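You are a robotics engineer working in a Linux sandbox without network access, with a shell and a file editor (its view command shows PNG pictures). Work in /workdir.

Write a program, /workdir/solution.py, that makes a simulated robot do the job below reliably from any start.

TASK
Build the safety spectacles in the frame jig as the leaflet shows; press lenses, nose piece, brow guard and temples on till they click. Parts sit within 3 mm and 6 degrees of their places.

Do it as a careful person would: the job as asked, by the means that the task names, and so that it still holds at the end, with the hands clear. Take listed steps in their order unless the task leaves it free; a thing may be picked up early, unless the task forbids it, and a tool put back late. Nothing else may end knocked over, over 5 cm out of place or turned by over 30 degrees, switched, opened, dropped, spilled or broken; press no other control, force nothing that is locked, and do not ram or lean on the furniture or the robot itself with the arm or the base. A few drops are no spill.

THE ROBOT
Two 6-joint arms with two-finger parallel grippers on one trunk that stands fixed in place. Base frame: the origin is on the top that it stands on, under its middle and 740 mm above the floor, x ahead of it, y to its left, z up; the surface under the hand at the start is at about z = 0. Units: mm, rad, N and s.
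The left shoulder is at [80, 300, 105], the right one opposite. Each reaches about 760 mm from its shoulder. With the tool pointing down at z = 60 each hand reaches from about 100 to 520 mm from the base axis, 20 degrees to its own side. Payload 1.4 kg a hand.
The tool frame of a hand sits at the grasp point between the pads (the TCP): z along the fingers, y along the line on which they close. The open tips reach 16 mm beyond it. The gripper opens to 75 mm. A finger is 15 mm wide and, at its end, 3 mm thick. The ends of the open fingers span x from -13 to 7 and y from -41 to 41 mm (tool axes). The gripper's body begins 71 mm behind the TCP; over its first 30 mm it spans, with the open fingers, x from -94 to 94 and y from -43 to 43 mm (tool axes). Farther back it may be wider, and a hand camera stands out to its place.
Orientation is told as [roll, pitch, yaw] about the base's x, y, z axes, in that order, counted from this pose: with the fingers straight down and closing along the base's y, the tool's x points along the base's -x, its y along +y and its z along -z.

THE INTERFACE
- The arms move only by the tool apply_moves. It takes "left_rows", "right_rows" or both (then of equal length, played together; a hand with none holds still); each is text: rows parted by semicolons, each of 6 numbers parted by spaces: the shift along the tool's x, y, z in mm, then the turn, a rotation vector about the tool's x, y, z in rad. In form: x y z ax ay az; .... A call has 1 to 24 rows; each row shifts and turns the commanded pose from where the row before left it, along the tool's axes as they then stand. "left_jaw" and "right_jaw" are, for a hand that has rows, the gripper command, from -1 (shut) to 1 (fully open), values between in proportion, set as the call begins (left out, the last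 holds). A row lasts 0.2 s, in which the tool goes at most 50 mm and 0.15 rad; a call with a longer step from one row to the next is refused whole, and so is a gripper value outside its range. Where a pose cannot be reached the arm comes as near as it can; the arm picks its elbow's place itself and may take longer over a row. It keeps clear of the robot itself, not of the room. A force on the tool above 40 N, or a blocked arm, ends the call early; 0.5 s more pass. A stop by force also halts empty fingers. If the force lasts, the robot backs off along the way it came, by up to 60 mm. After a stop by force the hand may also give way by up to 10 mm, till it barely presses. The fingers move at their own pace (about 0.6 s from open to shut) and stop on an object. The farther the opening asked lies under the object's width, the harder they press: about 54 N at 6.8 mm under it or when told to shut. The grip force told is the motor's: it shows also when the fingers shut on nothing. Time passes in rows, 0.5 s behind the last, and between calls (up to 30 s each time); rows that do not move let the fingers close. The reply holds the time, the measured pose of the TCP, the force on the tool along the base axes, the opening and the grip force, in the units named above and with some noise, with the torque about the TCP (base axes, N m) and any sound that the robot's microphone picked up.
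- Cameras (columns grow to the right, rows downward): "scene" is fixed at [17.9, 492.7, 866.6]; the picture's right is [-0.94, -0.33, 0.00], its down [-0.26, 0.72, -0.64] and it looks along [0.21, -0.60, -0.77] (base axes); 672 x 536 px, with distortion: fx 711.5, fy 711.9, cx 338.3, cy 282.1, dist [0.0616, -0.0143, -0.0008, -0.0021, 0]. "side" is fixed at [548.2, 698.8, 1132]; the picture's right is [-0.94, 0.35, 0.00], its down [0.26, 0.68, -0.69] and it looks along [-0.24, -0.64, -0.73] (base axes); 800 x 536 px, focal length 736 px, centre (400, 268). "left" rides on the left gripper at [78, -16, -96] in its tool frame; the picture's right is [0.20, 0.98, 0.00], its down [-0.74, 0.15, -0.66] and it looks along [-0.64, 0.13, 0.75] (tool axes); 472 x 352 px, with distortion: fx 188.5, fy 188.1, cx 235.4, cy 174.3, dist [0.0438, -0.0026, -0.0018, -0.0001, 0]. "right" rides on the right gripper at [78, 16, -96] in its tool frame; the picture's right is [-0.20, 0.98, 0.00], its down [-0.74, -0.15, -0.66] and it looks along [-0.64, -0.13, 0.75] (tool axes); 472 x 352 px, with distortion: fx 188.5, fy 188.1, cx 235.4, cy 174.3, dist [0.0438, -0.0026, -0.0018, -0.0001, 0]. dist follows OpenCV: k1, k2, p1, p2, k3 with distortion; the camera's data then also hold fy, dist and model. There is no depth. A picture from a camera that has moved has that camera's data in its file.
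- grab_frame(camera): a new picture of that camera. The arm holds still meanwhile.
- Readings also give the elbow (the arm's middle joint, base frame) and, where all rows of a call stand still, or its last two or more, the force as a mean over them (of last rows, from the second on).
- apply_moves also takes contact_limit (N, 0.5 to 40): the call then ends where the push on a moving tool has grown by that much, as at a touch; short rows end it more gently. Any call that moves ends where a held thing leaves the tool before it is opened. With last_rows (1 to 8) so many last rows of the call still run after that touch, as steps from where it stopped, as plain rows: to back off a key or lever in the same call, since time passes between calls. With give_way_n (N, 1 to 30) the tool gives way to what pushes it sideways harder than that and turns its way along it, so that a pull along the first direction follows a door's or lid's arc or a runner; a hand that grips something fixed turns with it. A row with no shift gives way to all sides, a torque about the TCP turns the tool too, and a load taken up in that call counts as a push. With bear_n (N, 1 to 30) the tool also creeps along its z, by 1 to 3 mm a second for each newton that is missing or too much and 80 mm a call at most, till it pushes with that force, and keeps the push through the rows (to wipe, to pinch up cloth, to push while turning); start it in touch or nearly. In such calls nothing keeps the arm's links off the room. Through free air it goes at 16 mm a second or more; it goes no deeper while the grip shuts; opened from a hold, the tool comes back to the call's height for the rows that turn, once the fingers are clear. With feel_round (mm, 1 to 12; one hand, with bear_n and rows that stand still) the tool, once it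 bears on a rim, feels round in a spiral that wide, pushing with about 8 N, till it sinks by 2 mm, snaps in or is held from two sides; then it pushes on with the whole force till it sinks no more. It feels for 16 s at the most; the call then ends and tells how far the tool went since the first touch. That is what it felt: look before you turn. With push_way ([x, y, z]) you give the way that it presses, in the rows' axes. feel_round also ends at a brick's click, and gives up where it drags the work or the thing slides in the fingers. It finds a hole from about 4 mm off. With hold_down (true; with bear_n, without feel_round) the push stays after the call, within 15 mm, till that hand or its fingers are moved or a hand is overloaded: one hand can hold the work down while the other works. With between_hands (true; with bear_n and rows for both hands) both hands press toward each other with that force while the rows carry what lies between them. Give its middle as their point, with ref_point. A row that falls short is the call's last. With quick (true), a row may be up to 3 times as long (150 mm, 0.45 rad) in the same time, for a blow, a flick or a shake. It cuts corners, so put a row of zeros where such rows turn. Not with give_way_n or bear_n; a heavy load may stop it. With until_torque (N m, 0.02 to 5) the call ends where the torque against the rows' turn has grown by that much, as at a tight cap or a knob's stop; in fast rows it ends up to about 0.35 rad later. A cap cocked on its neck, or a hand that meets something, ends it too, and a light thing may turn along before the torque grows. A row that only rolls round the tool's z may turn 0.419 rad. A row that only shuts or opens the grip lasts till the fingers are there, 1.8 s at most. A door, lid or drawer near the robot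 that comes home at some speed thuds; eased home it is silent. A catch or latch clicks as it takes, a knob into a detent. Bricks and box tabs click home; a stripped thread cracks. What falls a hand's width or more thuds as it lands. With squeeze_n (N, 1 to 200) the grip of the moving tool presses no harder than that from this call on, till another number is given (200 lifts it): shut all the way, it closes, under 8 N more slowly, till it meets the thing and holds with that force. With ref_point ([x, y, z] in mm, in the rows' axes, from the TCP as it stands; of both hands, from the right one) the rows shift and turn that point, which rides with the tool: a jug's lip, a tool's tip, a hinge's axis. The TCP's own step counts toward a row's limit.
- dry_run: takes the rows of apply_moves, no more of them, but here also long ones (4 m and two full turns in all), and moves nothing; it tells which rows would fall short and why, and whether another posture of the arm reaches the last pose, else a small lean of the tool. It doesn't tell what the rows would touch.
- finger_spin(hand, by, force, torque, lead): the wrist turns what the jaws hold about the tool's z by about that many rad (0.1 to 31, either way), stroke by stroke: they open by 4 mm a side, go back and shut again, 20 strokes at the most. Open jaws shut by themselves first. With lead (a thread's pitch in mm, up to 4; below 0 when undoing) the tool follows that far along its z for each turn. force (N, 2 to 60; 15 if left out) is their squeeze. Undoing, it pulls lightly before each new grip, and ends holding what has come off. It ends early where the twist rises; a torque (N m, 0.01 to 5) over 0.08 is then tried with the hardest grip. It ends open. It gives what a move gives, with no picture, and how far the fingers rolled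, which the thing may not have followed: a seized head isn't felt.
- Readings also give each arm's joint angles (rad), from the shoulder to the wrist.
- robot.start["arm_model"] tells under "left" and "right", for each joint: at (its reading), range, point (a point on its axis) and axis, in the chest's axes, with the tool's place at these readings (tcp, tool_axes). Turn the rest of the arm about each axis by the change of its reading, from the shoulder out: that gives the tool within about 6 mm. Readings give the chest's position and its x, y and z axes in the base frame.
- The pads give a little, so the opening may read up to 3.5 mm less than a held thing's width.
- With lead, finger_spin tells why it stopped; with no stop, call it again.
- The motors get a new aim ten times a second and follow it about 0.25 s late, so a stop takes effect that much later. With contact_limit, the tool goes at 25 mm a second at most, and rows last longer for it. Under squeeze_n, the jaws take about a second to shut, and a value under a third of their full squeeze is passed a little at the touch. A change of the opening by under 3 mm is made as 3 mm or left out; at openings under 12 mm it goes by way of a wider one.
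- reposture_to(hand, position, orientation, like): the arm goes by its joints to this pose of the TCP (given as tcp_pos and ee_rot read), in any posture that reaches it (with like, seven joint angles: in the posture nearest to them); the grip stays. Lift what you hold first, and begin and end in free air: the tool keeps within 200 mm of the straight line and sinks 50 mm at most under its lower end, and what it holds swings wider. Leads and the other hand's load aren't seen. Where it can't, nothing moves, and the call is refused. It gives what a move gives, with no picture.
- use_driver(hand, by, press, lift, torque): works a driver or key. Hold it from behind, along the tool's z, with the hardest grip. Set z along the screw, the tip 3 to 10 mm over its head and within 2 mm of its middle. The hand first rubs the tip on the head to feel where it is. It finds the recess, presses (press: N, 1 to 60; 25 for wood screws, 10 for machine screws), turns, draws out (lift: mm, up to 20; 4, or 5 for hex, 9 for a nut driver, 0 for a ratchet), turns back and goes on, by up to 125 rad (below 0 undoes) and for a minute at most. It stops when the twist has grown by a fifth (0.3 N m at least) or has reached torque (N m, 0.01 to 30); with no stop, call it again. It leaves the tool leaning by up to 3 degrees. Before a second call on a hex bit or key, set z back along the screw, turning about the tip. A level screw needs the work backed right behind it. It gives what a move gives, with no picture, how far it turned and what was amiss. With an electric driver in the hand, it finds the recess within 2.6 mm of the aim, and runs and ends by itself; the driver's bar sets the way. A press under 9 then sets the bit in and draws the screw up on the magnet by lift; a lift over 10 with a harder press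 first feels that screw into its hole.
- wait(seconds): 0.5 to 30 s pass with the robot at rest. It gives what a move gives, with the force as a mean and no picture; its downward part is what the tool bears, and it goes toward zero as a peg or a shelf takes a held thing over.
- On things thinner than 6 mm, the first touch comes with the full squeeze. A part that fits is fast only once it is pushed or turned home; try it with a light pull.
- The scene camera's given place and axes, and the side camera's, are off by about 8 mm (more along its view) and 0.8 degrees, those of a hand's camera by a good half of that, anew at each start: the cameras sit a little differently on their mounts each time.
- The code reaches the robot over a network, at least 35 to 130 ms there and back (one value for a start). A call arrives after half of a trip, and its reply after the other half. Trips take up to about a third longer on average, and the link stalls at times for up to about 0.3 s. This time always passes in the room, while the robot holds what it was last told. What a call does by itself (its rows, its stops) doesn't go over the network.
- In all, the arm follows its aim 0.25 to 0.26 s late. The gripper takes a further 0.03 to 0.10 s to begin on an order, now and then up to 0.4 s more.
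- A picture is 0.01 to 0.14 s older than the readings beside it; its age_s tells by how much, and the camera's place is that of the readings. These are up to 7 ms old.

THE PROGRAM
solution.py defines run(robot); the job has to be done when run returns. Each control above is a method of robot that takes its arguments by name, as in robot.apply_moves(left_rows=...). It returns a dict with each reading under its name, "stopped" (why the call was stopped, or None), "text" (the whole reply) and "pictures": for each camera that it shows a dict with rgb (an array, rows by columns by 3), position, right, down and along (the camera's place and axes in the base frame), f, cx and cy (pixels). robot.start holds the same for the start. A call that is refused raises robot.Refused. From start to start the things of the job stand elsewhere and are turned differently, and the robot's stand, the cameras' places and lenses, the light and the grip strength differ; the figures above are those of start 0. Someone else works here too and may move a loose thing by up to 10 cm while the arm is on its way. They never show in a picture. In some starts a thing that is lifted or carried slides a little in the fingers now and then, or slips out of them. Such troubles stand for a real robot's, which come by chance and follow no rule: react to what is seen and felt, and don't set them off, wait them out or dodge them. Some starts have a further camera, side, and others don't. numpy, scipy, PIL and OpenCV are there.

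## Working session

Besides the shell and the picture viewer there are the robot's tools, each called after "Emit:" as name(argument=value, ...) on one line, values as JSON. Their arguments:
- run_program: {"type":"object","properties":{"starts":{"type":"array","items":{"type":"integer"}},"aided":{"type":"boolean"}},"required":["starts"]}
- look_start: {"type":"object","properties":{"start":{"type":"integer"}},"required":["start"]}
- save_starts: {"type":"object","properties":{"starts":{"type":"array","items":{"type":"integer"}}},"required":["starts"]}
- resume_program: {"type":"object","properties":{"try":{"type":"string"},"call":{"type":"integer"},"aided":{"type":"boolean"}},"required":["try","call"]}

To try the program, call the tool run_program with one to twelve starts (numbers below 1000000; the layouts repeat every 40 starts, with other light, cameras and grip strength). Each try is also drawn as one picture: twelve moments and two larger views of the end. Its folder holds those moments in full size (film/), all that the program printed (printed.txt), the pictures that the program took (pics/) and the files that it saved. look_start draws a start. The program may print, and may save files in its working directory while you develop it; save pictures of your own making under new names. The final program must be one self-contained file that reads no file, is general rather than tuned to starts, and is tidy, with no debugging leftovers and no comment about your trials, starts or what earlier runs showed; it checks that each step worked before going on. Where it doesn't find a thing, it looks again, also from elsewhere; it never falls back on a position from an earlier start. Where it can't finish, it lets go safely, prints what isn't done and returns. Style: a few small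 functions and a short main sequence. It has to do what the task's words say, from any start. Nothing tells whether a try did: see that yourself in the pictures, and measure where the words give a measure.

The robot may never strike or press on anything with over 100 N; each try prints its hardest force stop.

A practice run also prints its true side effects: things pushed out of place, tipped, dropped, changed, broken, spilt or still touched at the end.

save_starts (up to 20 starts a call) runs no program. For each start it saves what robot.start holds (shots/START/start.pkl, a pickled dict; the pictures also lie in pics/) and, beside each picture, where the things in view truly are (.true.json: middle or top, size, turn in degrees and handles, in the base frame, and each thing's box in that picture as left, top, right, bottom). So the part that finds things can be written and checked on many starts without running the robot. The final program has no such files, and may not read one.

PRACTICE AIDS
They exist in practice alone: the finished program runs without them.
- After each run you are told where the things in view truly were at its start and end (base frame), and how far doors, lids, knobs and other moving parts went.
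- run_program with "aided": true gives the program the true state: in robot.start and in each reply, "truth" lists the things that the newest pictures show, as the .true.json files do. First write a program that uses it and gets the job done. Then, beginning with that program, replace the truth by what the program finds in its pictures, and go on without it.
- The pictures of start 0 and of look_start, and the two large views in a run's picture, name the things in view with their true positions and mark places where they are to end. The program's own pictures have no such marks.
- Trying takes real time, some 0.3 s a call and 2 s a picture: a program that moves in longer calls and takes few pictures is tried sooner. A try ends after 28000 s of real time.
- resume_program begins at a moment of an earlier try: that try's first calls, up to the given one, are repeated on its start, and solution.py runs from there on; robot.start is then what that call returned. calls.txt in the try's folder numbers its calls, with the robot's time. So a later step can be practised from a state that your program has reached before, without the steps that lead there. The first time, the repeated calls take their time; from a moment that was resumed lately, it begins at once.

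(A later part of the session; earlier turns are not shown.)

```bash
cd /workdir; sed -n 1,350p src/g_job.py
```

```text
# ---------------------------------------------------------------- taking parts

def usable(bench, arm, part, place, grips, lift, slack):
    """The cost of each grip in which the arm can hold the part at a place and lift it; inf where it can't."""
    costs, widths = np.full(len(grips), np.inf), np.array([grip.width for grip in grips])
    tools = place @ np.array([grip.tool @ grip.skew for grip in grips]).reshape(-1, 4, 4)
    steep = np.flatnonzero(tools[:, 2, 2] < -0.3)
    if len(steep):
        (low, spare), (high, high_spare) = arm.solve(tools[steep]), arm.solve(shift(z=lift) @ tools[steep])
        spare = np.minimum(spare, high_spare)
        for width in set(widths[steep][spare > 0.05]):
            alike = (widths[steep] == width) & (spare > 0.05)
            way = np.linspace(low[alike], high[alike], 3).reshape(-1, 6)
            clear = bench.room(arm, way, width + slack, part, bench.parked(arm.other)).reshape(3, -1).min(0)
            costs[steep[alike]] = np.where(clear > 0.5, 0.1 / spare[alike] + 5 / clear, np.inf)
    return costs + [grip.cost for grip in grips] + 5 * np.arccos(np.clip(-tools[:, 2, 2], -1, 1))


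def seat_costs(bench, part, grips):
    place = bench.frame @ part.seat @ shift(z=min(part.entry, 2))
    costs, fine = np.full(len(grips), np.inf), [k for k, grip in enumerate(grips) if grip.cost < ROUGH]
    costs[fine] = usable(bench, bench.right, part, place, [grips[k]._replace(skew=np.eye(4)) for k in fine], part.entry + 14, 4)
    return costs


def table_costs(bench, part, place, grips):
    return usable(bench, bench.right, part, place, grips, 25, 10)


def widest(bench, arm, tool, width, part, need, stray=0):
    """The widest opening about a part that leaves the room needed, also if the hand strays by a share of the slack."""
    for slack in (40, 28, 18, 12):
        angles = arm.solve([shift(*step * [1, 1, 0]) @ tool for step in around(stray * slack)])[0]
        if bench.room(arm, angles, width + slack, part).min() > need:
            return width + slack
    return width + 8


def close_on(arm, part, place, grip):
    held = inv(arm.tool()) @ place
    arm.jaws(0, part.squeeze)
    print("  closed", arm.robot.n, arm.side, arm.opening(), "miss", fmt(inv(held), grip.tool))  #D
    if not 0.4 * grip.width < arm.opening() < grip.width + 3:
        arm.jaws(grip.width + 14)
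        arm.glide(arm.tool() @ shift(z=-25))
        raise Trouble(f"the fingers missed the {part.name}")
    squared = slid(held, -gap(held @ grip.tool @ TIPS, TIPS) * [0, 1, 0, 1, 0, 1])
    arm.load, arm.grip, arm.held = part, Grip(grip.tool, arm.opening(), grip.cost), squared


def look_again(bench, part, depth):
    """Corrects a part's place from where the right hand is; its height is known within depth."""
    fit = refit(bench, bench.right.look(), part, part.place, doubt([3, 3, depth], [0.7, 0.7, 2]))
    if fit.qualities.max() < 0.3 or apart(fit.place, part.place)[0] > 10:
        raise Trouble(f"the {part.name} is not where it was")
    part.place = fit.place


def feel_top(arm, part, tool):
    """Corrects the height of a flat part by touching its top with the shut fingertips."""
    top, tip, opening = carry(part.place, UP * part.crown / 2) + UP * part.crown / 2, lowest_tip(tool), arm.opening()
    arm.jaws(0)
    arm.glide(arm.tool(arm.hover(shift(*top - (tool @ tip)[:3, 3]) @ tool, tip, 8)))
    found = arm.feel(tip, top[2] + 1, top[2] - 8)
    rise = arm.level(tip) + FLEX - top[2]
    print("  top", arm.robot.n, found, round(rise, 2))  #D
    arm.land(tip, top[2] + rise + 10)
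    arm.jaws(opening)
    if not found:
        raise Trouble(f"the {part.name} is not to be felt")
    part.place = shift(z=rise) @ part.place


def pick(bench, part, grip):
    """Takes a part up from where it lies. At one that has fallen, the fingertips feel their way down."""
    arm, tool, part.misses = bench.right, grip.tool @ grip.skew, part.misses + 1
    flat_top = part.crown and part.shape is not GUARD and abs(part.place[2, 2]) > 0.98
    print("  pick", part.name, (tool @ TIPS)[:3, 3], "z", (part.place @ tool)[:3, 2], "y", (part.place @ tool)[:3, 1], round(grip.width, 1))  #D
    bench.open(arm, widest(bench, arm, part.place @ tool, grip.width, part, 0.3, 0.25))
    bench.travel(arm, arm.hover(part.place @ tool, TIPS, 25))
    look_again(bench, part, 1)
    if flat_top:
        feel_top(arm, part, part.place @ tool)
    arm.nudge(arm.hover(part.place @ tool, TIPS, 11))
    look_again(bench, part, 0.1 if flat_top else 1)
    tips = part.place @ tool @ TIPS
    arm.line_up(TIPS, tips, 0.7)
    if part.handled and part.shape not in (NOSE, GUARD) and not flat_top:
        arm.feel(TIPS, tips[2, 3], tips[2, 3] - 2)
    else:
        arm.settle(TIPS, (part.place @ grip.tool @ TIPS)[2, 3])
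    if arm.level(TIPS) > tips[2, 3] + 3.5:
        raise Trouble(f"the hand is held up over the {part.name}")
    place, part.handled = part.place, True
    close_on(arm, part, place, grip)
    part.place, part.misses, part.jammed = None, 0, False
    if snapped_in(bench, part, place):
        return withdraw(bench, part)
    arm.rise(25)


def let_go(bench, arm):
    part, arm.load = arm.load, None
    arm.jaws(widest(bench, arm, arm.tool(), arm.opening(), part, 3))


def put_down(bench, arm, place):
    part = arm.load
    bench.travel(arm, arm.reach(shift(z=25) @ place @ inv(arm.held)))
    arm.glide(arm.tool(arm.hover(place @ inv(arm.held), arm.held, 8)))
    arm.feel(arm.held, place[2, 3], place[2, 3] - 10)
    part.place, part.last_at = part.settled(arm.tool() @ arm.held), place[:3, 3] * [1, 1, 0]
    let_go(bench, arm)
    arm.rise(25)


def free_places(bench, arm, part, rest):
    """Poses of a part, in a rest, on free table before an arm."""
    base, dice = np.r_[arm.pivots[0, :2], 0], bench.dice
    blocks = [box for box in bench.blocks(part) if box[1][:2].min() < 1000]
    for _ in range(300):
        point = base + carry(turn(z=dice.uniform(-50, 75) * -np.sign(base[1])), (dice.uniform(200, 400), 0, 0))
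        place = shift(*point) @ turn(z=dice.uniform(0, 360)) @ rest
        if clearance(blocks, carry(place, part.shape.points[::10])) > 30:
            yield place


def set_aside(bench, arm):
    """Sets a hand's load down on free table, with the fingers over it; if possible before the right arm."""
    part, grip = arm.load, arm.grip._replace(tool=inv(arm.held))
    rest = DOWN @ arm.held
    rest = shift(z=-min(carry(rest, part.shape.points)[:, 2].min(), -18)) @ rest
    for before in (bench.right, arm):
        for place in free_places(bench, before, part, rest):
            if usable(bench, arm, part, place, [grip], 25, 10)[0] < np.inf:
                return put_down(bench, arm, place)
    raise Trouble(f"no room to set the {part.name} down")


def leaning(grip, rest):
    """A rest, leaning a little if the fingers then come more from above, so that a part drops into it; or None."""
    tool = rest @ grip.tool
    pitch = np.degrees(np.arctan2(tool[2, 0], -tool[2, 2]))
    lean = np.sign(pitch) * np.clip(abs(pitch) - 25, 0, 30 if rest[2, 2] > 0.9 else 16)
    if abs(pitch - lean) < (36 if rest[2, 2] > 0.9 else 46) and abs(tool[2, 1]) < 0.3:
        return twist(rest, np.r_[0, 0, 0, -np.radians(lean) * tool[:3, 1]])
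    return None


def stages(part, wanted):
    """The rests in which a part may be set down, each with the grips that lead on from there to a wanted one."""
    for rest in part.stages:
        yield rest, wanted
        wanted = wanted + [grip for grip in part.grips if leaning(grip, rest) is not None]


def spare_place(bench, part, grip, rest, wanted):
    """A pose on free table where the right hand can let the part drop into a rest for a wanted grip, or None."""
    options, lean = [], leaning(grip, rest)
    for place in free_places(bench, bench.right, part, rest) if lean is not None else ():
        release = on_table(part.shape, place @ inv(rest) @ lean)
        cost = table_costs(bench, part, shift(z=1) @ release, [grip])[0]
        cost += 2 * table_costs(bench, part, place, wanted).min() if cost < np.inf else 0
        options += [(cost, release)] if cost < np.inf else []
        if len(options) > 4:
            break
    return min(options, key=lambda option: option[0])[1] if options else None


MEETING = [240, -80, 130], [360, 50, 210]  # corners of the space in which parts pass from hand to hand


def passing_costs(given, grips, need):
    """The cost of passing a part from a grip to each of some others; inf unless the hands stay so many mm apart."""
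    points, radii = (np.concatenate(each) for each in zip(hand_balls(given.width), hand_balls(given.width + 12)))
    giving, rooms = (points[None], radii), np.full(len(grips), np.inf)
    tools = inv(given.tool) @ np.array([grip.tool for grip in grips]).reshape(-1, 4, 4)
    for width, (slack, back) in product({grip.width for grip in grips}, ((24, 20), (24, 0), (0, 0))):
        alike, (points, radii) = np.array([grip.width == width for grip in grips]), hand_balls(width + slack)
        room = between_bodies((carry(tools[alike] @ shift(z=-back), points), radii), giving)
        rooms[alike] = np.minimum(rooms[alike], room)
    head_on = np.clip(-tools[:, 2, 2], 0, 1)
    return np.where(rooms > need, 40 / np.maximum(rooms, need) + 3 * head_on ** 2, np.inf)


def standoff(part, grip):
    """The step back from a grip that takes the fingers clear of the part."""
    x, _, z = carry(inv(grip.tool @ TIPS), part.shape.points).T
    return shift(z=min(z[abs(x) < 25].min(initial=0) - 12, -35))


def meeting(bench, part, giver, given, grip):
    """The giver's joint angles at which the other hand can well take the part in a grip, or None."""
    taker, dice = giver.other, bench.dice
    hands = [(arm, each.tool @ back) for arm, each in ((giver, given), (taker, grip))
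             for back in (np.eye(4), standoff(part, each))]
    places = np.array([pose(axes, dice.uniform(*MEETING)) for axes in Rotation.random(1500, random_state=dice).as_matrix()])
    places = places[np.argsort(-np.min([(places @ tool)[:, :3, 2] @ (np.mean(MEETING, 0) - arm.pivots[0] - 500 * UP)
                                        for arm, tool in hands], 0))[:300]]
    for enough in (0.35, 0.25, 0.2, 0.12):
        (giving, _, taking, waiting), spares = zip(*(arm.solve(places @ tool) for arm, tool in hands))
        spare = np.min([*spares, 1.6 - giving[:, 0], 1.6 - waiting[:, 0]], 0)  # swung farther, an arm is by the mast
        best = np.argsort(-spare)[:10]
        for k in best[spare[best] > enough]:
            bare = giver.body(giving[k], given.width + 12, loaded=False)
            if (bench.room(taker, [taking[k], waiting[k]], grip.width + 24, part, bare).min() > 3
                    and bench.room(giver, [giving[k]], given.width, part, bench.parked(taker))[0] > 10):
                return giving[k]
            spare[k] = 0
        places = np.array([twist(places[k], dice.normal(0, doubt(20, 14)) * share)
                           for k in np.argsort(-spare)[:10] for share in np.linspace(0, 1.2, 15)])
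        places[:, :3, 3] = np.clip(places[:, :3, 3], *MEETING)
    return None


def relays(part, wanted):
    """The grips of the left hand from which the right one can take over in a wanted grip, with the cost of that."""
    grips = [grip._replace(tool=grip.tool @ shift(z=3 * (part.shape is TEMPLE))) for grip in part.grips]
    costs = np.min([passing_costs(grip, grips, 8) for grip in wanted[::len(wanted) // 6 + 1]], 0)
    return [grip._replace(cost=grip.cost - ROUGH * (grip.cost >= ROUGH) + cost)
            for grip, cost in zip(grips, costs) if cost < np.inf]


def next_pass(bench, part, giver, given, chain, need):
    """The other hand's grip, so many mm clear of the given one, and the giver's joint angles for it; or None.

    The chain holds the grips to choose from, for each hand in its turn; the part must be able to pass through it all.
    """
    grips, *onward = chain
    costs = passing_costs(given, grips, need) + [grip.cost + bench.dice.uniform(0, 1) for grip in grips]
    for grip in [grips[k] for k in np.argsort(costs) if costs[k] < np.inf][:4 if need > 3 and not onward else 25]:
        angles = meeting(bench, part, giver, given, grip)
        if angles is not None and (not onward or next_pass(bench, part, giver.other, grip, onward, 8)):
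            return grip, angles
    return None


def passing_grip(bench, part, grips, wanted):
    """The one of some ranked grips from which the part is best passed to the left hand and back, or None."""
    onward = relays(part, wanted) if grips else []
    costs = [(passing_costs(grip, onward, 8) + [each.cost for each in onward]).min(initial=np.inf) + rank / 10
             for rank, grip in enumerate(grips[:24])]
    options = [grips[k] for k in np.argsort(costs) if costs[k] < np.inf][:8]
    return next((grip for grip in options if next_pass(bench, part, bench.right, grip, [onward, wanted], 8)), None)


def hand_over(bench, part, giver, wanted):
    taker, chain = giver.other, [wanted] if giver is bench.left else [relays(part, wanted), wanted]
    given = giver.grip._replace(tool=inv(giver.held))
    grip, angles = next_pass(bench, part, giver, given, chain, 3) or (None, None)
    if grip is None:
        raise Trouble(f"no way to pass the {part.name} from hand to hand")
    print("  pass", taker.side, (grip.tool @ TIPS)[:3, 3], "z", grip.tool[:3, 2], "x", grip.tool[:3, 0], passing_costs(giver.grip._replace(tool=inv(giver.held)), [grip], 0.1))  #D
    bench.travel(giver, angles)
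    bench.open(taker, grip.width + 24)
    bench.travel(taker, taker.reach(giver.tool() @ giver.held @ grip.tool @ standoff(part, grip)))
    for back, mm in ((14, 6), (0, 2), (0, 1.5)):
        sight_hands(bench, part, giver, mm, mm / 4)
        taker.glide(giver.tool() @ giver.held @ grip.tool @ shift(z=-back), 5)
    close_on(taker, part, giver.tool() @ giver.held, grip)
    let_go(bench, giver)
    giver.glide(giver.tool() @ standoff(part, given))
    bench.park(giver)


def table_turn(bench, part, grip, wanted):
    """Where the part could be set down from a grip to be taken anew, or None."""
    places = (spare_place(bench, part, grip, rest, onward) for rest, onward in stages(part, wanted))
    return next((place for place in places if place is not None), None)


def askew(grips, place):
    """The steeper of some grips, held off a little and turned one way or another: the fingers square the part."""
    skews = [(TIPS @ turn(x=lean, z=spin) @ shift(z=-back) @ inv(TIPS), np.hypot(lean, spin) / 6 + back)
             for lean, spin, back in product((-14, 0, 14), (-16, 0, 16), (1.5, 3))]
    return [grip._replace(skew=skew, cost=grip.cost + cost)
            for grip in grips if (place @ grip.tool)[2, 2] < -0.8 for skew, cost in skews]


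def ranked(bench, part, grips, costs):
    """The usable grips, best first. After picks that failed, chance has a say."""
    costs = costs + bench.dice.uniform(0, 3 * part.misses, len(costs))
    return [grips[k] for k in np.argsort(costs) if costs[k] < np.inf]


def first_grip(bench, part, wanted):
    """The best grip on the part as it lies: one that suits its seat, else one that leads on to a wanted one, or None."""
    square = [grip for grip in part.grips if grip.cost < DIAGONAL]
    for grips in (square, askew(square, part.place), part.grips, askew(part.grips, part.place)):
        costs = table_costs(bench, part, part.place, grips)
        later = seat_costs(bench, part, grips)
        print(part.name, "grips", len(grips), np.isfinite(later).sum(), np.isfinite(costs).sum(), "best", (costs / 2 + later).min(initial=99))  #D
        for grip in ranked(bench, part, grips, costs / 2 + later):
            return grip
        grips = ranked(bench, part, grips, costs)
        for rest, onward in stages(part, wanted):
            able = [grip for grip in grips if leaning(grip, rest) is not None]
            for grip in sorted(able, key=lambda grip: (leaning(grip, rest) @ grip.tool)[2, 2] > -0.8)[:8]:
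                if spare_place(bench, part, grip, rest, onward) is not None:
                    return grip
        if grip := passing_grip(bench, part, grips, wanted):
            return grip
    return None


def drag_plan(bench, part):
    """How the shut fingertips could touch a part and drag it to where it can be gripped in more ways; or None."""
    def along(way):
        return [shift(*way * share) @ part.place for share in (1, 0.6, 0.3, 0)]

    def grips_after(way):
        return np.isfinite(table_costs(bench, part, along(way)[0], part.grips)).sum() * bench.dice.uniform(1, 2)

    inmost = min(((grip.tool @ TIPS)[:3, 3] for grip in part.grips), key=lambda spot: norm(spot - part.shape.middle))
    top = inv(part.place) @ shift(*carry(part.place, inmost) + UP)
    touches = [Grip(top @ turn(z=yaw) @ turn(x=roll, y=pitch) @ DOWN @ inv(TIPS), 0, 0)
               for yaw, roll, pitch in product(range(0, 360, 15), (-25, 0, 25), range(-45, 50, 15))]
    costs = usable(bench, bench.right, part, part.place, touches, 25, 0)
    touches = [touches[k] for k in np.argsort(costs)[:30] if costs[k] < np.inf]
    ways = [carry(turn(z=yaw), (length, 0, 0)) for yaw, length in product(range(0, 360, 30), (35, 70))] * bool(touches)
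    ways = [way for way in ways if clearance(bench.blocks(part), carry(np.array(along(way)[:3]), part.shape.points) + 3 * UP).min() > 0]
    print("  drag options", np.isfinite(costs).sum(), len(ways))  #D
    for way in sorted(ways, key=grips_after, reverse=True):
        costs = sum(usable(bench, bench.right, part, place, touches, 25, 0) for place in along(way))
        if costs.min() < np.inf:
            return touches[np.argmin(costs)].tool, way
    return None


def drag_out(bench, part):
    """Drags a part away from where it can't be gripped."""
    arm, (touch, way) = bench.right, drag_plan(bench, part) or (None, None)
    if touch is None:
        raise Trouble(f"no way to grip the {part.name}")
    print("  drag", way, (part.place @ touch)[:3, 2])  #D
    arm.jaws(0)
    bench.travel(arm, arm.hover(part.place @ touch, TIPS, 20))
    look_again(bench, part, 1)
    arm.nudge(arm.hover(part.place @ touch, TIPS, 14))
    tips, part.handled = part.place @ touch @ TIPS, True
    arm.line_up(TIPS, tips, 1)
    arm.feel(TIPS, tips[2, 3] + 6, tips[2, 3] - 4)
    arm.play(arm.solve([shift(*way * share - 8 * UP) @ arm.tool() for share in np.linspace(0, 1.1, 16)], arm.angles())[0])
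    part.place = shift(*(arm.tool() @ TIPS - tips)[:2, 3]) @ part.place
    arm.rise(25)


def snapped_in(bench, part, place):
```

```bash
cd /workdir; sed -n 350,660p src/g_job.py
```

```text
def snapped_in(bench, part, place):
    return bench.right.clicks > 0 and apart(place, bench.frame @ part.seat)[0] < 8


def lies_on_seat(bench, part):
    """Whether a loose part lies on its seat so that it need not be gripped; a temple is pressed home in the grip."""
    step = gap(part.place, bench.frame @ part.seat @ shift(z=2 * part.clicks))
    near = norm(step[:2]) < 2.5 and abs(step[2]) < 3.5 and norm(step[3:]) < 0.16
    return snapped_in(bench, part, part.place) or near and not (part.jammed or part.shape is TEMPLE)


def take_up(bench, part, wanted):
    """Finds a loose part and picks it up, unless it lies on its seat."""
    locate(bench, part)
    part.place = socket_down(bench, part) if part.shape is NOSE else part.place
    part.fitted, part.last_at = lies_on_seat(bench, part), part.middle() * [1, 1, 0]
    part.lost = False
    if part.fitted:
        part.place, bench.right.grip = bench.frame @ part.seat, wanted[0]
    elif grip := first_grip(bench, part, wanted):
        pick(bench, part, grip)
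    else:
        drag_out(bench, part)


def fetch(bench, part):
    """Gets the part onto its seat, or into the right hand in a grip that suits its seat."""
    right, at_seat = bench.right, seat_costs(bench, part, part.grips)
    wanted = [part.grips[k]._replace(cost=at_seat[k]) for k in np.argsort(at_seat) if at_seat[k] < at_seat.min() + 2.5]
    for _ in range(10 * bool(wanted)):
        if part.fitted or right.load and seat_costs(bench, part, [right.grip])[0] < np.inf:
            return
        if bench.left.load:
            hand_over(bench, part, bench.left, wanted)
        elif not right.load:
            take_up(bench, part, wanted)
        elif (place := table_turn(bench, part, right.grip._replace(tool=inv(right.held)), wanted)) is not None:
            put_down(bench, right, place)
        else:
            hand_over(bench, part, right, wanted)
    raise Trouble(f"no grip on the {part.name} that suits its seat")


# ---------------------------------------------------------------- fitting parts

def offset(bench, part):
    """How far the held part is beside its seat, and how high its feet are over it."""
    local = inv(bench.frame @ part.seat) @ bench.right.tool() @ bench.right.held
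    return local[:2, 3], carry(local, part.feet)[:, 2]


def likeliest(misses):
    """Where the way into the seat most likely is, after landings that missed it."""
    spots = np.array(list(product(np.linspace(-2, 2, 21), repeat=2)))
    chance = np.exp(-(spots ** 2).sum(1))
    for miss in misses:
        chance *= 1 - 0.8 * np.exp(-1.5 * ((spots - miss) ** 2).sum(1))
    return spots[np.argmax(chance)]


def land_at(bench, part, aim, inward, depth=7):
    """Lowers the held part at a spot beside its seat. Tells whether something has held it up within a depth."""
    arm, clear = bench.right, UP + bench.frame[:3, :3] @ inward
    spot = part.seat @ shift(*aim, part.entry)
    height = 10 if part.shape is GUARD else 7
    arm.nudge(arm.hover(bench.frame @ spot @ shift(*inward) @ inv(arm.held), arm.held, height), clear=clear)
    for within in (0.6, 0.35):
        sight_work(bench)
        goal = bench.frame @ spot
        arm.line_up(arm.held, goal, within, clear)
    held_up = arm.feel(arm.held, goal[2, 3] - 1, goal[2, 3] - depth)
    state(bench, part, f"landed {aim}")  #D
    return held_up


def sight_work(bench, touching=False):
    view = bench.right.look()
    sight_frame(bench, view)
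    sight_load(bench, view, touching)


def sunk(bench, part):
    return part.entry - offset(bench, part)[1].max()


def back_up(bench, part):
    if sunk(bench, part) > 5:
        bench.right.rise(sunk(bench, part) + 7, 4)
    else:
        bench.right.land(bench.right.held, (bench.frame @ part.seat)[2, 3] + part.entry + 8)


def feel_peg(bench, part):
    """Learns how deep a part sits in the fingers by setting it down on its short peg, well beside the hole."""
    for _ in range(2):
        held_up = land_at(bench, part, (3.5 if part.shape is NOSE else 7, 0), np.zeros(3), 11)
        sight_work(bench, held_up)
        back_up(bench, part)
        if held_up:
            return
    raise Trouble(f"the peg of the {part.name} is not to be felt")


def landings(bench, part):
    """Lowers the held part onto its peg or rim again and again, and yields whenever it has gone on."""
    arm, misses = bench.right, []
    inward = np.array([-np.sign(part.seat[0, 3]), 0, 0]) * (part.shape is TEMPLE)
    above = part.seat @ shift(*8 * inward + UP * (part.entry + 18))
    bench.travel(arm, arm.reach(bench.frame @ above @ inv(arm.held)))
    if part.shape is NOSE:  # it is still squeezed out of shape
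        sight_frame(bench, arm.look())
    else:
        sight_work(bench)
    if part.crown and part.sink:
        feel_peg(bench, part)
    for _ in range(12):
        held_up = land_at(bench, part, likeliest(misses), inward)
        sight_work(bench, held_up and -7 < sunk(bench, part) < (part.sink or 4))
        beside = offset(bench, part)[0]
        off = norm(beside)
        if off < 3.5 and sunk(bench, part) > part.sink if part.sink else off < 1.6 and sunk(bench, part) > -1.5:
            yield
        elif part.sink:
            misses.append(beside)
        back_up(bench, part)
    raise Trouble(f"the {part.name} does not find its seat")


def press(bench, part, rider):
    """Presses harder and harder till the part clicks, and once more. Tells whether it has stayed in."""
    arm, start = bench.right, bench.right.angles()
    for force in (7, 13, 18, 22, 26, 30, 34):
        clicked = arm.clicks > 0
        arm.push(start, rider, force)
        state(bench, part, force, rider)  #D
        if clicked or (arm.tool(start) @ rider - arm.tool() @ rider)[2, 3] > 16:
            break
    arm.push(start, rider, 2)
    return arm.clicks > 0


def press_crown(bench, part):
    """Presses a part that lies in its seat with the shut fingertips, turned as they held it."""
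    arm, grip = bench.right, bench.right.grip
    tip = lowest_tip(part.place @ grip.tool)
    crown = part.seat @ pose(grip.tool[:3, :3], (0, 1.5, part.crown + 2))
    arm.jaws(0)
    above = arm.hover(bench.frame @ crown @ inv(tip), tip, 10)
    if apart(arm.tool(), arm.tool(above))[0] > 50:
        bench.travel(arm, arm.hover(bench.frame @ crown @ inv(tip), tip, 25))
    arm.glide(arm.tool(above))
    sight_frame(bench, arm.look())
    goal = bench.frame @ crown
    arm.line_up(tip, goal, 0.6)
    clicked = arm.feel(tip, goal[2, 3] + 1, goal[2, 3] - 6) and press(bench, part, tip)
    arm.rise(20)
    return clicked


def slide_down(bench, part):
    """Takes a part down the hinge's tongue. Tells whether it is home."""
    arm = bench.right
    arm.glide(bench.frame @ part.seat @ shift(z=-1) @ inv(arm.held), 2.5)
    state(bench, part, "down")  #D
    if part.clicks:
        return press(bench, part, arm.held)
    arm.feel(arm.held, arm.level(arm.held) - 2, (bench.frame @ part.seat)[2, 3] - 5)
    sight_work(bench)
    return abs(offset(bench, part)[1].max()) < 3


def withdraw(bench, part):
    """Lets go of a part in its seat and draws the fingers off, watching that the frame does not come along."""
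    arm = bench.right
    let_go(bench, arm)
    part.place, part.fitted, start = bench.frame @ part.seat, True, arm.tool()
    for _ in range(3):
        with suppress(Trouble):
            arm.glide(shift(z=4) @ start @ shift(z=-18), 6)
            return sight_frame(bench, arm.look())
        arm.glide(start, 4)
        arm.glide(shift(*bench.frame[:3, 0] * np.sign((inv(bench.frame) @ start)[0, 3]) * 8) @ start, 4)
        start = arm.tool()
    raise Trouble("the frame is not in its place")


def place_on_seat(bench, part):
    for _ in landings(bench, part):
        if part.crown or slide_down(bench, part):
            return withdraw(bench, part)


def mount(bench, part):
    """Puts a part on its seat and checks that it is home: it has clicked, or for a shield, it is seen there."""
    arm = bench.right
    fetch(bench, part)
    if arm.load:
        place_on_seat(bench, part)
    for _ in range(2):
        if part.crown and arm.clicks < 1:
            press_crown(bench, part)
    if not (arm.clicks > 0 if part.clicks else seen_home(bench, part)):
        part.fitted, part.jammed, part.last_at = False, part.clicks, part.middle() * [1, 1, 0]
        raise Trouble(f"the {part.name} is not home")
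    print("FITTED", part.name, bench.robot.n)  #D


# ---------------------------------------------------------------- the job

TRIES = 8


def learn_hands(bench):
    """Lifts the hands clear and finds where their cameras sit."""
    for arm in (bench.right, bench.left):
        arm.glide(shift(z=50) @ arm.tool() @ turn(y=-12), 30)
        for _ in range(4):
            if find_eye(arm):
                break
            arm.glide(shift(x=-30, z=10) @ arm.tool() @ turn(y=-8, z=20), 30)
    bench.park(bench.left)


def learn_right_arm(bench):
    find_frame(bench)
    calibrate(bench, bench.right, 5, 175)
    feel_eye(bench)
    calibrate(bench, bench.right, 8, 175)


def survey(bench):
    """Finds all parts, the tall ones from close by."""
    search(bench, bench.parts[6:] + bench.parts[:6])
    bench.unseen = []
    for part in bench.parts[6:] + bench.parts[4:6]:
        locate(bench, part)


def learn_left_arm(bench):
    bench.park(bench.right)
    calibrate(bench, bench.left, 5, 230)
    bench.park(bench.left)


def back_off(bench):
    """Takes the hands off whatever they were at, first letting go of what has snapped in or hangs by an end."""
    for arm in (bench.left, bench.right):
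        with suppress(Trouble):
            if arm.load and snapped_in(bench, arm.load, arm.tool() @ arm.held):
                withdraw(bench, arm.load)
            if not arm.load and arm.pinches():
                arm.jaws(arm.opening() + 14)
            if arm.tool()[2, 3] < 110:
                arm.rise(20)
            elif not arm.load and (bench.room(arm, [arm.angles()], arm.opening())[0] < 5
                                   or apart(arm.tool(), arm.other.tool())[0] < 120):
                arm.jaws(max(arm.opening(), 35))
                arm.glide(arm.tool() @ shift(z=-35))
    with suppress(Trouble):
        if bench.frame is not None and not bench.left.load:
            bench.park(bench.left)


def clear_hands(bench):
    """Sets down whatever the hands still hold and takes them away from the work."""
    for arm in sorted((bench.left, bench.right), key=lambda arm: bool(arm.load)):
        for _ in range(3):
            with suppress(Trouble):
                if arm.load:
                    set_aside(bench, arm)
                bench.park(arm)
                break
            back_off(bench)


def insist(bench, step, *arguments):
    """Does a step. After a trouble it backs off and does it again, every third time with empty hands."""
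    for attempt in range(1, TRIES + 1):
        try:
            return step(bench, *arguments)
        except Trouble as trouble:
            print(f"Trouble {bench.robot.n}: {trouble}.")  #D
            if bench.robot.n > LIMIT: raise  #D
            print(f"Setback: {trouble}.")
            back_off(bench)
            if attempt == TRIES:
                raise
            if attempt % 3 == 0:
                clear_hands(bench)


def run(robot):
    bench = Bench(robot)
    to_do = list(bench.parts)
    with suppress(Trouble):
        for step in (learn_hands, learn_right_arm, survey, learn_left_arm):
            insist(bench, step)
        while to_do:
            checkpoint(bench, to_do[0])  #D
            bench.right.clicks = 0
            insist(bench, mount, to_do[0])
            to_do.pop(0)
    clear_hands(bench)
    print("Not done: " + ", ".join(part.name for part in to_do) if to_do else "Done: all parts are home.")
```

```bash
cd /workdir; cat src/a_geo.py src/b_shapes.py src/c_vision.py
```

```text
"""Builds the safety spectacles in the frame jig. Lengths are in mm, poses are 4 x 4 matrices."""
from collections import namedtuple
from contextlib import suppress
from functools import partial
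from itertools import product

import cv2
import numpy as np
from numpy.linalg import inv, norm
from scipy.optimize import least_squares
from scipy.spatial import cKDTree
from scipy.spatial.transform import Rotation


class Trouble(Exception):
    """A step did not work."""


class NoWay(Trouble):
    """A move could not be planned."""


# ---------------------------------------------------------------- poses

def pose(axes=np.eye(3), at=(0, 0, 0)):
    result = np.eye(4)
    result[:3, :3], result[:3, 3] = axes, at
    return result


def shift(x=0, y=0, z=0):
    return pose(at=(x, y, z))


def turn(x=0, y=0, z=0):
    """A turn by degrees about x, then y, then z."""
    return pose(Rotation.from_euler("xyz", (x, y, z), degrees=True).as_matrix())


def carry(frame, points):
    """Points given in a frame, or in each of several frames, in the base frame."""
    origin = frame[:, None, :3, 3] if frame.ndim > 2 else frame[:3, 3]
    return np.asarray(points) @ np.swapaxes(frame[..., :3, :3], -1, -2) + origin


def twist(frame, step):
    """The pose shifted by step[:3] and turned about its own origin by the rotation vector step[3:6]."""
    return pose(cv2.Rodrigues(np.array(step[3:6], float))[0] @ frame[:3, :3], frame[:3, 3] + step[:3])


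def gap(goal, start):
    """The twist that takes start to goal."""
    spin = Rotation.from_matrix(goal[..., :3, :3] @ np.swapaxes(start[..., :3, :3], -1, -2))
    return np.concatenate([goal[..., :3, 3] - start[..., :3, 3], spin.as_rotvec()], -1)


def apart(one, other):
    """Distance and angle in degrees between two poses."""
    step = gap(one, other)
    return norm(step[:3]), np.degrees(norm(step[3:]))


def flat(place):
    """The pose on the table under a place."""
    return shift(*place[:2, 3]) @ turn(z=np.degrees(np.arctan2(place[1, 0], place[0, 0])))


def doubt(mm, degrees):
    """The twist by which a pose may be off."""
    return np.r_[np.broadcast_to(mm, 3), np.radians(np.broadcast_to(degrees, 3))]


def ramp(value, low, high):
    return np.clip((value - low) / (high - low), 0, 1)


DOWN, UP = turn(y=180), np.array([0, 0, 1])


# ---------------------------------------------------------------- paints

def tints(colours):
    """Red and blue against green, and the green itself."""
    logs = np.log(colours + 8)
    return logs[..., 0] - logs[..., 1], logs[..., 2] - logs[..., 1], colours[..., 1]


# tone falls from 1 to 0 across a thing's edge; patch tells where a colour is plainly the thing's
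Paint = namedtuple("Paint", "tone patch")
NAVY = Paint(lambda red, blue, green: 0.4 * ramp(blue - red, -0.05, 0.3) + 0.6 * ramp(green, 190, 60),
             lambda red, blue, green: (blue > 0.14) & (green < 90))
BLACK = Paint(lambda red, blue, green: ramp(green, 170, 50) * (1 - 0.6 * ramp(blue, 0.15, 0.4)),
              lambda red, blue, green: (abs(blue - 0.03) < 0.125) & (abs(red) < 0.1) & (green < 100))
GREY = Paint(lambda red, blue, green: ramp(green, 125, 60), None)
WHITE = Paint(lambda red, blue, green: ramp(green, 50, 130), None)
YELLOW = Paint(lambda red, blue, green: ramp(-blue, 0.15, 0.7) * ramp(red, 0.5, 0.35),
               lambda red, blue, green: (blue < -0.35) & (red < 0.3) & (red > 0))
ORANGE = Paint(lambda red, blue, green: ramp(red, 0.1, 0.5), lambda red, blue, green: red > 0.33)
SKY = Paint(lambda red, blue, green: ramp(blue, 0.01, 0.2), lambda red, blue, green: (blue > 0.11) & (green > 72))
GLOSSY_NAVY = Paint(lambda red, blue, green: 0.5 * ramp(blue, 0.02, 0.3) + 0.5 * ramp(green, 190, 60),
                    lambda red, blue, green: (blue > 0.085) & (red > -0.06) & (green < 135))
NAVY_AND_ORANGE = Paint(lambda *tint: np.maximum(GLOSSY_NAVY.tone(*tint), ORANGE.tone(*tint)),
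                        lambda *tint: NAVY.patch(*tint) | GLOSSY_NAVY.patch(*tint) | ORANGE.patch(*tint))

# ---------------------------------------------------------------- shapes
# Parts are drawn as they sit in the frame: x along the brow, y toward the brow, z up.

def oblong(x0, x1, y0, y1):
    return np.array([[x0, y0], [x1, y0], [x1, y1], [x0, y1]], float)


def strip(start, end, width):
    start, end = np.array(start), np.array(end)
    side = (end - start)[::-1] * [1, -1] / norm(end - start) * width / 2
    return np.array([start - side, start + side, end + side, end - side])


def rounded(corners, radii, steps=4):
    corners, outline = np.array(corners, float), []
    for k, radius in enumerate(np.broadcast_to(radii, len(corners))):
        back, on = (leg / norm(leg) for leg in corners[[k - 1, (k + 1) % len(corners)]] - corners[k])
        half = np.arccos(back @ on) / 2
        middle = (back + on) / norm(back + on) / np.sin(half)
        for t in np.linspace(0, 1, steps + 1 if radius else 1):
            ray = (back * (1 - t) + on * t) / np.tan(half) - middle
            outline.append(corners[k] + radius * (middle + ray / norm(ray)))
    return np.array(outline)


def prism(outline, low, high, holes=(), axes=(0, 1, 2)):
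    """A solid as pairs of matching loops: its outline first, then its holes."""
    return [[np.c_[loop, np.full(len(loop), level)][:, axes] for level in (low, high)] for loop in (outline, *holes)]


def mirrored(solids, axis=0):
    return [[[loop * (1 - 2 * np.eye(3)[axis]) for loop in pair] for pair in solid] for solid in solids]


class Shape:
    """Solids, points along their edges, their paint, and the shapes that show in a picture from above and below."""

    def __init__(self, solids, paint=None, spacing=1.5, marks=(), faces=None):
        self.solids, self.paint, self.faces = solids, paint, faces or [[self, *marks]] * 2
        pairs = [pair for solid in solids for pair in solid]
        starts = np.vstack([np.vstack([a, b, a]) for a, b in pairs])
        edges = np.vstack([np.vstack([np.roll(a, -1, 0), np.roll(b, -1, 0), b]) for a, b in pairs]) - starts
        lengths = norm(edges, axis=1)
        counts = np.maximum(1, np.round(lengths / spacing)).astype(int)
        along = np.concatenate([(np.arange(n) + 0.5) / n for n in counts])
        self.points = np.repeat(starts, counts, 0) + np.repeat(edges, counts, 0) * along[:, None]
        self.directions = np.repeat(edges / lengths[:, None], counts, 0)
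        self.low, self.high = starts.min(0), starts.max(0)
        self.middle, self.size = (self.low + self.high) / 2, norm(self.high - self.low)

    def shown(self, place, view):
        return self.faces[int((inv(place) @ view.camera)[2, 3] < 0)]


FRAME_TOP = 26.85


def frame_solids():
    half = rounded([(0, -0.8), (9.1, -0.8), (15.9, -25), (59.7, -25), (62.4, 6.2), (73.7, 6.2), (73.7, 25), (0, 25)],
                   [0, 0, 13, 13, 0, 0, 0, 0])[1:-1]
    outline = np.vstack([half, half[::-1] * [-1, 1]])
    corners = np.array([(11.5, 13.2), (20.4, -18.9), (54.2, -18.9), (56.9, 13.2)])
    opening = rounded(corners, 6.9)
    seat = rounded((corners - corners.mean(0)) * 1.13 + corners.mean(0), 8.9)
    side = [prism(oblong(64.5, 73.7, 6.2, 25), 26.8, 30), prism(oblong(66, 72, 9, 21), 35.2, 37.5),
            prism(rounded(oblong(28.3, 31.7, 19.3, 22.7), 1.6, 1), 26.8, 32)]
    return [prism(outline, 22, 24.2, [opening, opening * [-1, 1]]),
            prism(outline, 24.2, FRAME_TOP, [seat, seat * [-1, 1]])] + side + mirrored(side)


def lens_shape(side):
    outline = rounded([(-26, 18), (-16.2, -17.8), (21, -17.8), (24, 18)], 8.8) * [side, 1]
    label = Shape([prism(oblong(7.1, 17.1, 3.1, 13.1) * [side, 1], 6.1, 6.11)], WHITE, 0.8)
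    top, bottom = (Shape([prism(outline, level, level + 0.01)], BLACK) for level in (5.8, 0.2))
    return Shape([prism(outline, 0, 6)], BLACK, faces=[[top, label], [bottom]])


def nose_solids():
    leg = [prism(strip((4.54, -4.3), (9.95, -20.3), 3), 0, 12)]
    return [prism(rounded(oblong(-6, 6, -6.2, 6), 0.8, 2), 0, 12)] + leg + mirrored(leg)


def guard_solids():
    lengths = (np.linspace(start, start + 26, 4) for start in (-52, -26, 0, 26))
    return [prism(np.vstack([np.c_[x, 12.3 + 6.7 * (x / 52) ** 2], [(x[-1], 0), (x[0], 0)]]), -4, 4, axes=(0, 2, 1))
            for x in lengths]


def shield_shape(side):
    plate = rounded([(6.9, 0), (6.9, 42), (-8.9, 42), (-34.2, 13.8), (-34.2, 0)], [0, 3, 3, 3, 0], 2)
    collar = prism(oblong(-3.3, 4.2, -5.85, 5.85) * [side, 1], 0, 5.6)
    return Shape([prism(plate, 4.2 * side, 5.8 * side, axes=(2, 0, 1)), collar], SKY, 1, marks=[Shape([collar], SKY, 0.4)])


def temple_solids():
    sideways = (2, 0, 1)
    return [prism(oblong(-3.1, 3.1, -5.7, 5.7), 0, 14),
            prism(np.array([(-5.6, 14), (5.6, 14), (3.1, 76), (-3.1, 76)]), -2.1, 2.1, axes=sideways),
            prism(oblong(-3.6, 3.6, 76, 94), -2.8, 2.8, axes=sideways),
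            prism(strip((-1.4, 93), (-16.9, 118), 7.7), -2.8, 2.8, axes=sideways)]


def finger_solids(opening):
    """Both fingers in the tool frame: at each z their far and near x, inner y, and near and far outer y."""
    levels = [(16, -4.2, 6.8, 0, 2.45, 1.3), (0, -17.9, 7, 0, 5.2, 4.2),
              (-12, -28.4, 7.3, 0.7, 7.2, 6), (-58, -72, 7.8, 3.6, 26, 19.5)]
    loops = [np.array([(far, inner, z), (near, inner, z), (near, outer, z), (far, rear, z)]) + (0, opening / 2, 0)
             for z, far, near, inner, outer, rear in levels]
    finger = [[[a, b]] for a, b in zip(loops, loops[1:])]
    return finger + mirrored(finger, 1)


def palm_solids(opening):
    return [prism(oblong(-92, 9, -26 - opening / 2, 26 + opening / 2), -74, -58),
            prism(oblong(-42, 42, -43, 43), -105, -70)]


FRAME = Shape(frame_solids(), NAVY)
RIGHT_LENS, LEFT_LENS = lens_shape(1), lens_shape(-1)
NOSE = Shape(nose_solids(), YELLOW, 1)
GUARD = Shape(guard_solids(), ORANGE)
RIGHT_SHIELD, LEFT_SHIELD = shield_shape(1), shield_shape(-1)
TEMPLE = Shape(temple_solids(), NAVY_AND_ORANGE, 1, marks=[Shape(temple_solids()[2:], ORANGE, 1)])

# ---------------------------------------------------------------- vision

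FINE = 4  # masks are drawn this many times finer than the picture
BLUR = 0.4  # pixels by which an outline may seem to swell


def camera_pose(picture):
    axes = Rotation.from_matrix(np.c_[picture["right"], picture["down"], picture["along"]])
    return pose(axes.as_matrix(), picture["position"])


def peek(mask, spots):
    columns, rows = np.round(spots).astype(int).T
    return mask[np.clip(rows, 0, mask.shape[0] - 1), np.clip(columns, 0, mask.shape[1] - 1)] > 0


def across(steps):
    return steps[:, ::-1] * [1, -1] / np.maximum(norm(steps, axis=1), 1e-9)[:, None]


class View:
    """A picture and the pose of its camera."""

    def __init__(self, picture, camera):
        self.camera = camera
        self.rgb = picture["rgb"].astype(np.float32)
        bright = self.rgb[self.rgb.min(-1) >= np.percentile(self.rgb.min(-1), 75)]
        self.rgb *= 195 / np.median(bright, 0)
        self.size = np.array(self.rgb.shape[1::-1])
        self.focal = np.array([picture["f"], picture.get("fy", picture["f"])])
        self.centre = np.array([picture["cx"], picture["cy"]])
        self.lens = np.array(picture.get("dist", np.zeros(5)), float)

    def pixels(self, local):
        k1, k2, p1, p2, k3 = self.lens
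        x, y = (local[:, :2] / np.maximum(local[:, 2:], 1)).T
        r = np.minimum(x * x + y * y, 6)
        gain = 1 + r * (k1 + r * (k2 + r * k3))
        return self.centre + self.focal * np.c_[x * gain + 2 * p1 * x * y + p2 * (r + 2 * x * x),
                                                y * gain + 2 * p2 * x * y + p1 * (r + 2 * y * y)]

    def project(self, points):
        return self.pixels(carry(inv(self.camera), points))

    def rays(self, pixels):
        camera = np.array([[self.focal[0], 0, self.centre[0]], [0, self.focal[1], self.centre[1]], [0, 0, 1]])
        flat = cv2.undistortPoints(np.array(pixels, float).reshape(-1, 1, 2), camera, self.lens)[:, 0]
        return np.c_[flat, np.ones(len(flat))] @ self.camera[:3, :3].T

    def ground(self, pixels, level):
        """The points at a level that pixels show."""
        rays = self.rays(pixels)
        return self.camera[:3, 3] + rays * (level - self.camera[2, 3]) / np.minimum(rays[:, 2:], -1e-3)

    def spots(self, local):
        """Where points in the camera's frame lie in a mask, which has no distortion."""
        return np.clip((local[:, :2] / np.maximum(local[:, 2:], 1) * self.focal + self.centre) * FINE, -3e4, 3e4)

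    def mask(self, things):
        """The silhouette of things, each given as solids and a pose."""
        mask = np.zeros(self.size[::-1] * FINE, np.uint8)
        for solids, place in things:
            local = inv(self.camera) @ place
            for solid in solids:
                if carry(local, np.vstack(solid[0]))[:, 2].min() < 5:
                    continue
                pairs = [[np.round(8 * self.spots(carry(local, loop))).astype(np.int32) for loop in pair]
                         for pair in solid]
                for loops in zip(*pairs):
                    cv2.fillPoly(mask, loops, 1, shift=3)
                for a, b in pairs:
                    for wall in np.stack([a, np.roll(a, -1, 0), np.roll(b, -1, 0), b], 1):
                        cv2.fillConvexPoly(mask, wall, 1, shift=3)
        return mask

    def outline(self, shape, place, hidden):
        """The shape's points that lie on its visible outline, their pixels and their outward normals."""
        local = inv(self.camera) @ place
        points, ahead = carry(local, shape.points), carry(local, shape.points + 0.1 * shape.directions)
        mask, spots, pixels = self.mask([(shape.solids, place)]), self.spots(points), self.pixels(points)
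        steps = self.spots(ahead) - spots
        outward = np.where(peek(mask, spots + 1.7 * across(steps)), -1, 1)[:, None]
        normals = across(steps) * outward
        keep = (points[:, 2] > 10) & (pixels > 4).all(1) & (pixels < self.size - 5).all(1)
        keep &= norm(steps, axis=1) * points[:, 2] > 0.03 * FINE * self.focal[0]
        for reach in (-FINE, -1.7, 1.7, 2 * FINE):
            keep &= peek(mask, spots + reach * normals) == (reach < 0)
        for reach in (-2, 0, 2.5):
            keep &= ~peek(hidden, spots + reach * FINE * normals)
        return shape.points[keep], pixels[keep], (across(self.pixels(ahead) - pixels) * outward)[keep]

    def straightened(self):
        """The picture as masks are laid out."""
        flat = (np.mgrid[:self.size[0], :self.size[1]].T.reshape(-1, 2) - self.centre) / self.focal
        return self.colours(self.pixels(np.c_[flat, np.ones(len(flat))]).reshape(*self.size[::-1], 2))

    def colours(self, pixels):
        pixels = pixels.astype(np.float32)
        return cv2.remap(self.rgb, pixels[..., 0], pixels[..., 1], cv2.INTER_LINEAR, borderMode=cv2.BORDER_REPLICATE)

    def edges(self, tone, pixels, normals, reach):
        """Along each normal, the pixel where the thing's colour ends, and how clear that edge is."""
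        if not len(pixels):
            return pixels, np.zeros(0)
        offsets = np.arange(-2 * reach - 5, 2 * reach + 6) / 2
        lines = pixels[:, None] + offsets[:, None] * normals[:, None]
        colours = sum(self.colours(lines + side * across(normals)[:, None]) for side in (-0.7, 0, 0.7)) / 3
        likeness, slope = tone(*tints(colours)), norm(colours[:, 2:] - colours[:, :-2], axis=2)
        slope = (slope[:, :-2] + 2 * slope[:, 1:-1] + slope[:, 2:]) / 4
        before, here, after, offsets = slope[:, 2:-4], slope[:, 3:-3], slope[:, 4:-2], offsets[5:-5]
        clear = np.clip(likeness[:, 2:-8] - likeness[:, 8:-2], 0, 1) * np.minimum(here / 15, 1)
        clear *= (here >= before) & (here >= after)
        best = np.arange(len(pixels)), np.argmax(clear * np.sqrt(here) * np.exp(-0.7 * (offsets / reach) ** 2), 1)
        bend = np.minimum(before[best] - 2 * here[best] + after[best], -1e-6)
        offset = offsets[best[1]] + np.clip((before[best] - after[best]) / bend, -1, 1) / 4
        return pixels + offset[:, None] * normals, clear[best]


# hidden masks what covers the shape in the view; where gives the shape's pose for the values of a fit
Sight = namedtuple("Sight", "shape view hidden where")


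def sights_of(shape, view, hidden, where):
    return [Sight(each, view, hidden, where) for each in shape.shown(where(np.zeros(12)), view)]


class Fit:
    """The values, zero within their doubts, that lay the outlines of shapes on the edges in views.

    felt gives a further miss for the values. place is the first shape's pose; for each sight, counts holds how many
    points of the outline were found, and qualities their share.
    """

    def __init__(self, sights, doubts, reaches=(6, 4, 2, 2), start=(), felt=lambda values: 0):
        self.sights, self.felt = sights, felt
        self.doubts = np.r_[doubts, [BLUR] * len(sights)]
        self.values = np.r_[start, np.zeros(len(self.doubts) - len(start))]
        for reach in reaches:
            self.matches = []
            for shape, view, hidden, where in sights:
                points, pixels, normals = view.outline(shape, where(self.values), hidden)
                self.matches.append((points, normals, *view.edges(shape.paint.tone, pixels, normals, reach)))
            for scale in (reach / 2, reach / 3, reach / 4):
                self.improve(scale)
        found = [(np.abs(misses) < 0.8) & (match[-1] > 0.08) for misses, match in zip(self.misses(), self.matches)]
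        self.counts = np.array([each.sum() for each in found])
        self.qualities = self.counts / [max(len(each), 12) for each in found]
        self.share = self.counts.sum() / max(sum(map(len, found)), 12)
        self.place, self.quality, self.score = sights[0].where(self.values), self.qualities[0], self.counts @ self.qualities

    def misses(self, step=0):
        values = self.values + step
        return [((sight.view.project(carry(sight.where(values), points)) - edges) * normals).sum(1) + swell
                for sight, (points, normals, edges, _), swell in zip(self.sights, self.matches, values[-len(self.sights):])]

    def improve(self, scale):
        steps = np.vstack([0 * self.doubts, np.diag(self.doubts) / 1000])
        misses, *moved = (np.concatenate([*self.misses(step), [self.felt(self.values + step)]]) for step in steps)
        slopes, clear = (moved - misses) * 1000, np.concatenate([match[-1] for match in self.matches])
        weights = np.minimum(3 * clear, 1) * (clear > 0.08) / (1 + (misses[:-1] / scale) ** 2) ** 2 / max(scale, 1) ** 2
        weighted = slopes * np.r_[weights, 1]
        pull = weighted @ misses + self.values / self.doubts
        self.values = self.values - self.doubts * np.linalg.solve(weighted @ slopes.T + np.eye(len(pull)), pull)


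def around(mm):
    return np.vstack([np.zeros(3), mm * np.eye(3), -mm * np.eye(3)])


def best_fit(sights, doubts, starts, **options):
    """The best of the fits that begin at several values."""
    rough = max((Fit(sights, doubts, (10, 6, 3), start, **options) for start in starts), key=lambda fit: fit.score)
    return Fit(sights, doubts, (3, 2, 2), rough.values, **options)


def fit_near(shape, view, hidden, guess, doubts, mm):
    """The best fit of a shape from starts so many mm around a guess."""
    return best_fit(sights_of(shape, view, hidden, partial(twist, guess)), doubts, around(mm))


# A patch of paint: pixels on its rim, their span, the ray through its middle, and each pixel's distance from the paint.
Patch = namedtuple("Patch", "view hidden rim span ray distance")


def bulk(mask, width):
    """A mask without its small holes and without strips narrower than so many pixels."""
    loops = cv2.findContours(mask, cv2.RETR_LIST, cv2.CHAIN_APPROX_SIMPLE)[0]
    for loop in (loop for loop in loops if cv2.contourArea(loop) < 4 * width ** 2):
        cv2.fillPoly(mask, [loop], 1)
    return cv2.morphologyEx(mask, cv2.MORPH_OPEN, cv2.getStructuringElement(cv2.MORPH_ELLIPSE, [int(width) | 1] * 2))


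def patches(view, hidden, shape, allowed):
    """The patches over allowed ground that have a shape's paint and about its size."""
    covered = cv2.dilate(hidden[::FINE, ::FINE], np.ones((3, 3)))
    painted = shape.paint.patch(*tints(cv2.GaussianBlur(view.straightened(), (0, 0), 0.7))) & (covered == 0)
    painted = cv2.morphologyEx(painted.astype(np.uint8), cv2.MORPH_OPEN, np.ones((2, 2)))
    painted = cv2.morphologyEx(painted, cv2.MORPH_CLOSE, np.ones((4, 4)))
    if shape.paint is BLACK:
        painted = bulk(painted, 11 * view.focal[0] / view.camera[2, 3])
    rims = [rim for rim in cv2.findContours(painted, cv2.RETR_EXTERNAL, cv2.CHAIN_APPROX_NONE)[0] if len(rim) > 16]
    distance = cv2.distanceTransform(cv2.drawContours(1 - covered, rims, -1, 0, -1), cv2.DIST_L2, 3)
    for rim in (rim[:, 0] for rim in rims):
        ray = view.camera[:3, :3] @ np.r_[((rim.min(0) + rim.max(0)) / 2 - view.centre) / view.focal, 1]
        depth, span = (view.camera[2, 3] - 15) / max(-ray[2], 0.01), norm(np.ptp(rim, axis=0))
        free = rim[~peek(cv2.dilate(covered, np.ones((3, 3))), rim)]
        if (ray[2] < -0.2 and len(free) > max(10, 0.55 * len(rim)) and 0.3 < span * depth / view.focal[0] / shape.size < 2.6
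                and allowed(view.camera[:3, 3] + ray * depth)):
            yield Patch(view, hidden, free[::len(free) // 50 + 1], span, ray / norm(ray), distance)


def cloud_spots(view, points, places):
    clouds = carry(inv(view.camera) @ places, points)
    return view.spots(clouds.reshape(-1, 3)).reshape(len(places), -1, 2) / FINE


def centred(points, places, patches):
    """The places, shifted so that the points lie amid the patches. With a single patch they keep their level."""
    places, eye, ray = places.copy(), patches[0].view.camera[:3, 3], patches[0].ray
    middles = carry(places, points).mean(1)
    places[:, :3, 3] += eye + ray * (middles[:, 2:] - eye[2]) / ray[2] - middles
    sideways = [np.eye(3) - np.outer(patch.ray, patch.ray) for patch in patches]
    for _ in range(3):
        pull = 0
        for (view, _, _, _, ray, _), side in zip(patches, sideways):
            spots, local = cloud_spots(view, points, places), carry(inv(view.camera) @ places, points).mean(1)
            off = view.spots(ray[None] @ view.camera[:3, :3] * 100) / FINE - (spots.min(1) + spots.max(1)) / 2
            pull += off * local[:, 2:] / view.focal @ view.camera[:3, :2].T @ side
        places[:, :3, 3] += pull @ inv(sum(sideways) + np.diag([0, 0, 0.02]))
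    return places


def misfits(points, places, patches):
    """How badly the points match the patches at each place, as a share of their span."""
    costs = 0
    for view, _, rim, span, _, distance in patches:
        spots = cloud_spots(view, points, places)
        columns, rows = np.clip(spots, 0, view.size - 1).round().astype(int).T
        costs += (distance[rows, columns].mean(0) + [cKDTree(each).query(rim)[0].mean() for each in spots]) / span
    return costs / len(patches)


def lay(shape, rest, patches, dice=None):
    """The misfits and places, best first, of a shape turned in a rest to match patches. With dice it may lean."""
    points = shape.shown(rest, patches[0].view)[0].points
    points = points[::len(points) // 200 + 1]
    yaws = np.linspace(0, 360, max(30, int(0.6 * shape.size)), endpoint=False)
    places = centred(points, np.array([turn(z=yaw) @ rest for yaw in yaws]), patches)
    costs = misfits(points, places, patches)
    costs += (costs > np.minimum(np.roll(costs, 1), np.roll(costs, -1))) * 0.03
    for spread in (1, 0.8, 0.6, 0.4, 0.25, 0.15) if dice else ():
        best = places[np.argsort(costs)[:8]] @ shift(*shape.middle)
        steps = dice.normal(0, spread * doubt(shape.size / 12, [22, 22, 10]), (30, 6)) * np.linspace(0, 1, 30)[:, None]
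        places = np.array([twist(place, step) for place in best for step in steps]) @ shift(*-shape.middle)
        sunk = np.maximum(-2 - carry(places, points)[..., 2].min(1), 0)
        costs = misfits(points, places, patches) + sunk / shape.size / 2
    return [(costs[k], places[k]) for k in np.argsort(costs)]


def spot(view, hidden, shape, rests, allowed):
    """Fits of a shape, lying in one of its rests, to the patches of its paint."""
    fits = []
    for patch in patches(view, hidden, shape, allowed):
        matches = sorted((match for rest in rests for match in lay(shape, rest, [patch])), key=lambda match: match[0])
        for misfit, place in (match for match in matches[:5] if match[0] < 0.25):
            fit = Fit(sights_of(shape, view, hidden, partial(twist, place)), doubt([9, 9, 4], [2, 2, 12]), (5, 3, 2, 2))
            fit.misfit, fit.patch = misfit, patch
            fits.append(fit)
    return sorted(fits, key=lambda fit: fit.misfit - (fit.quality + fit.share) / 8)
```

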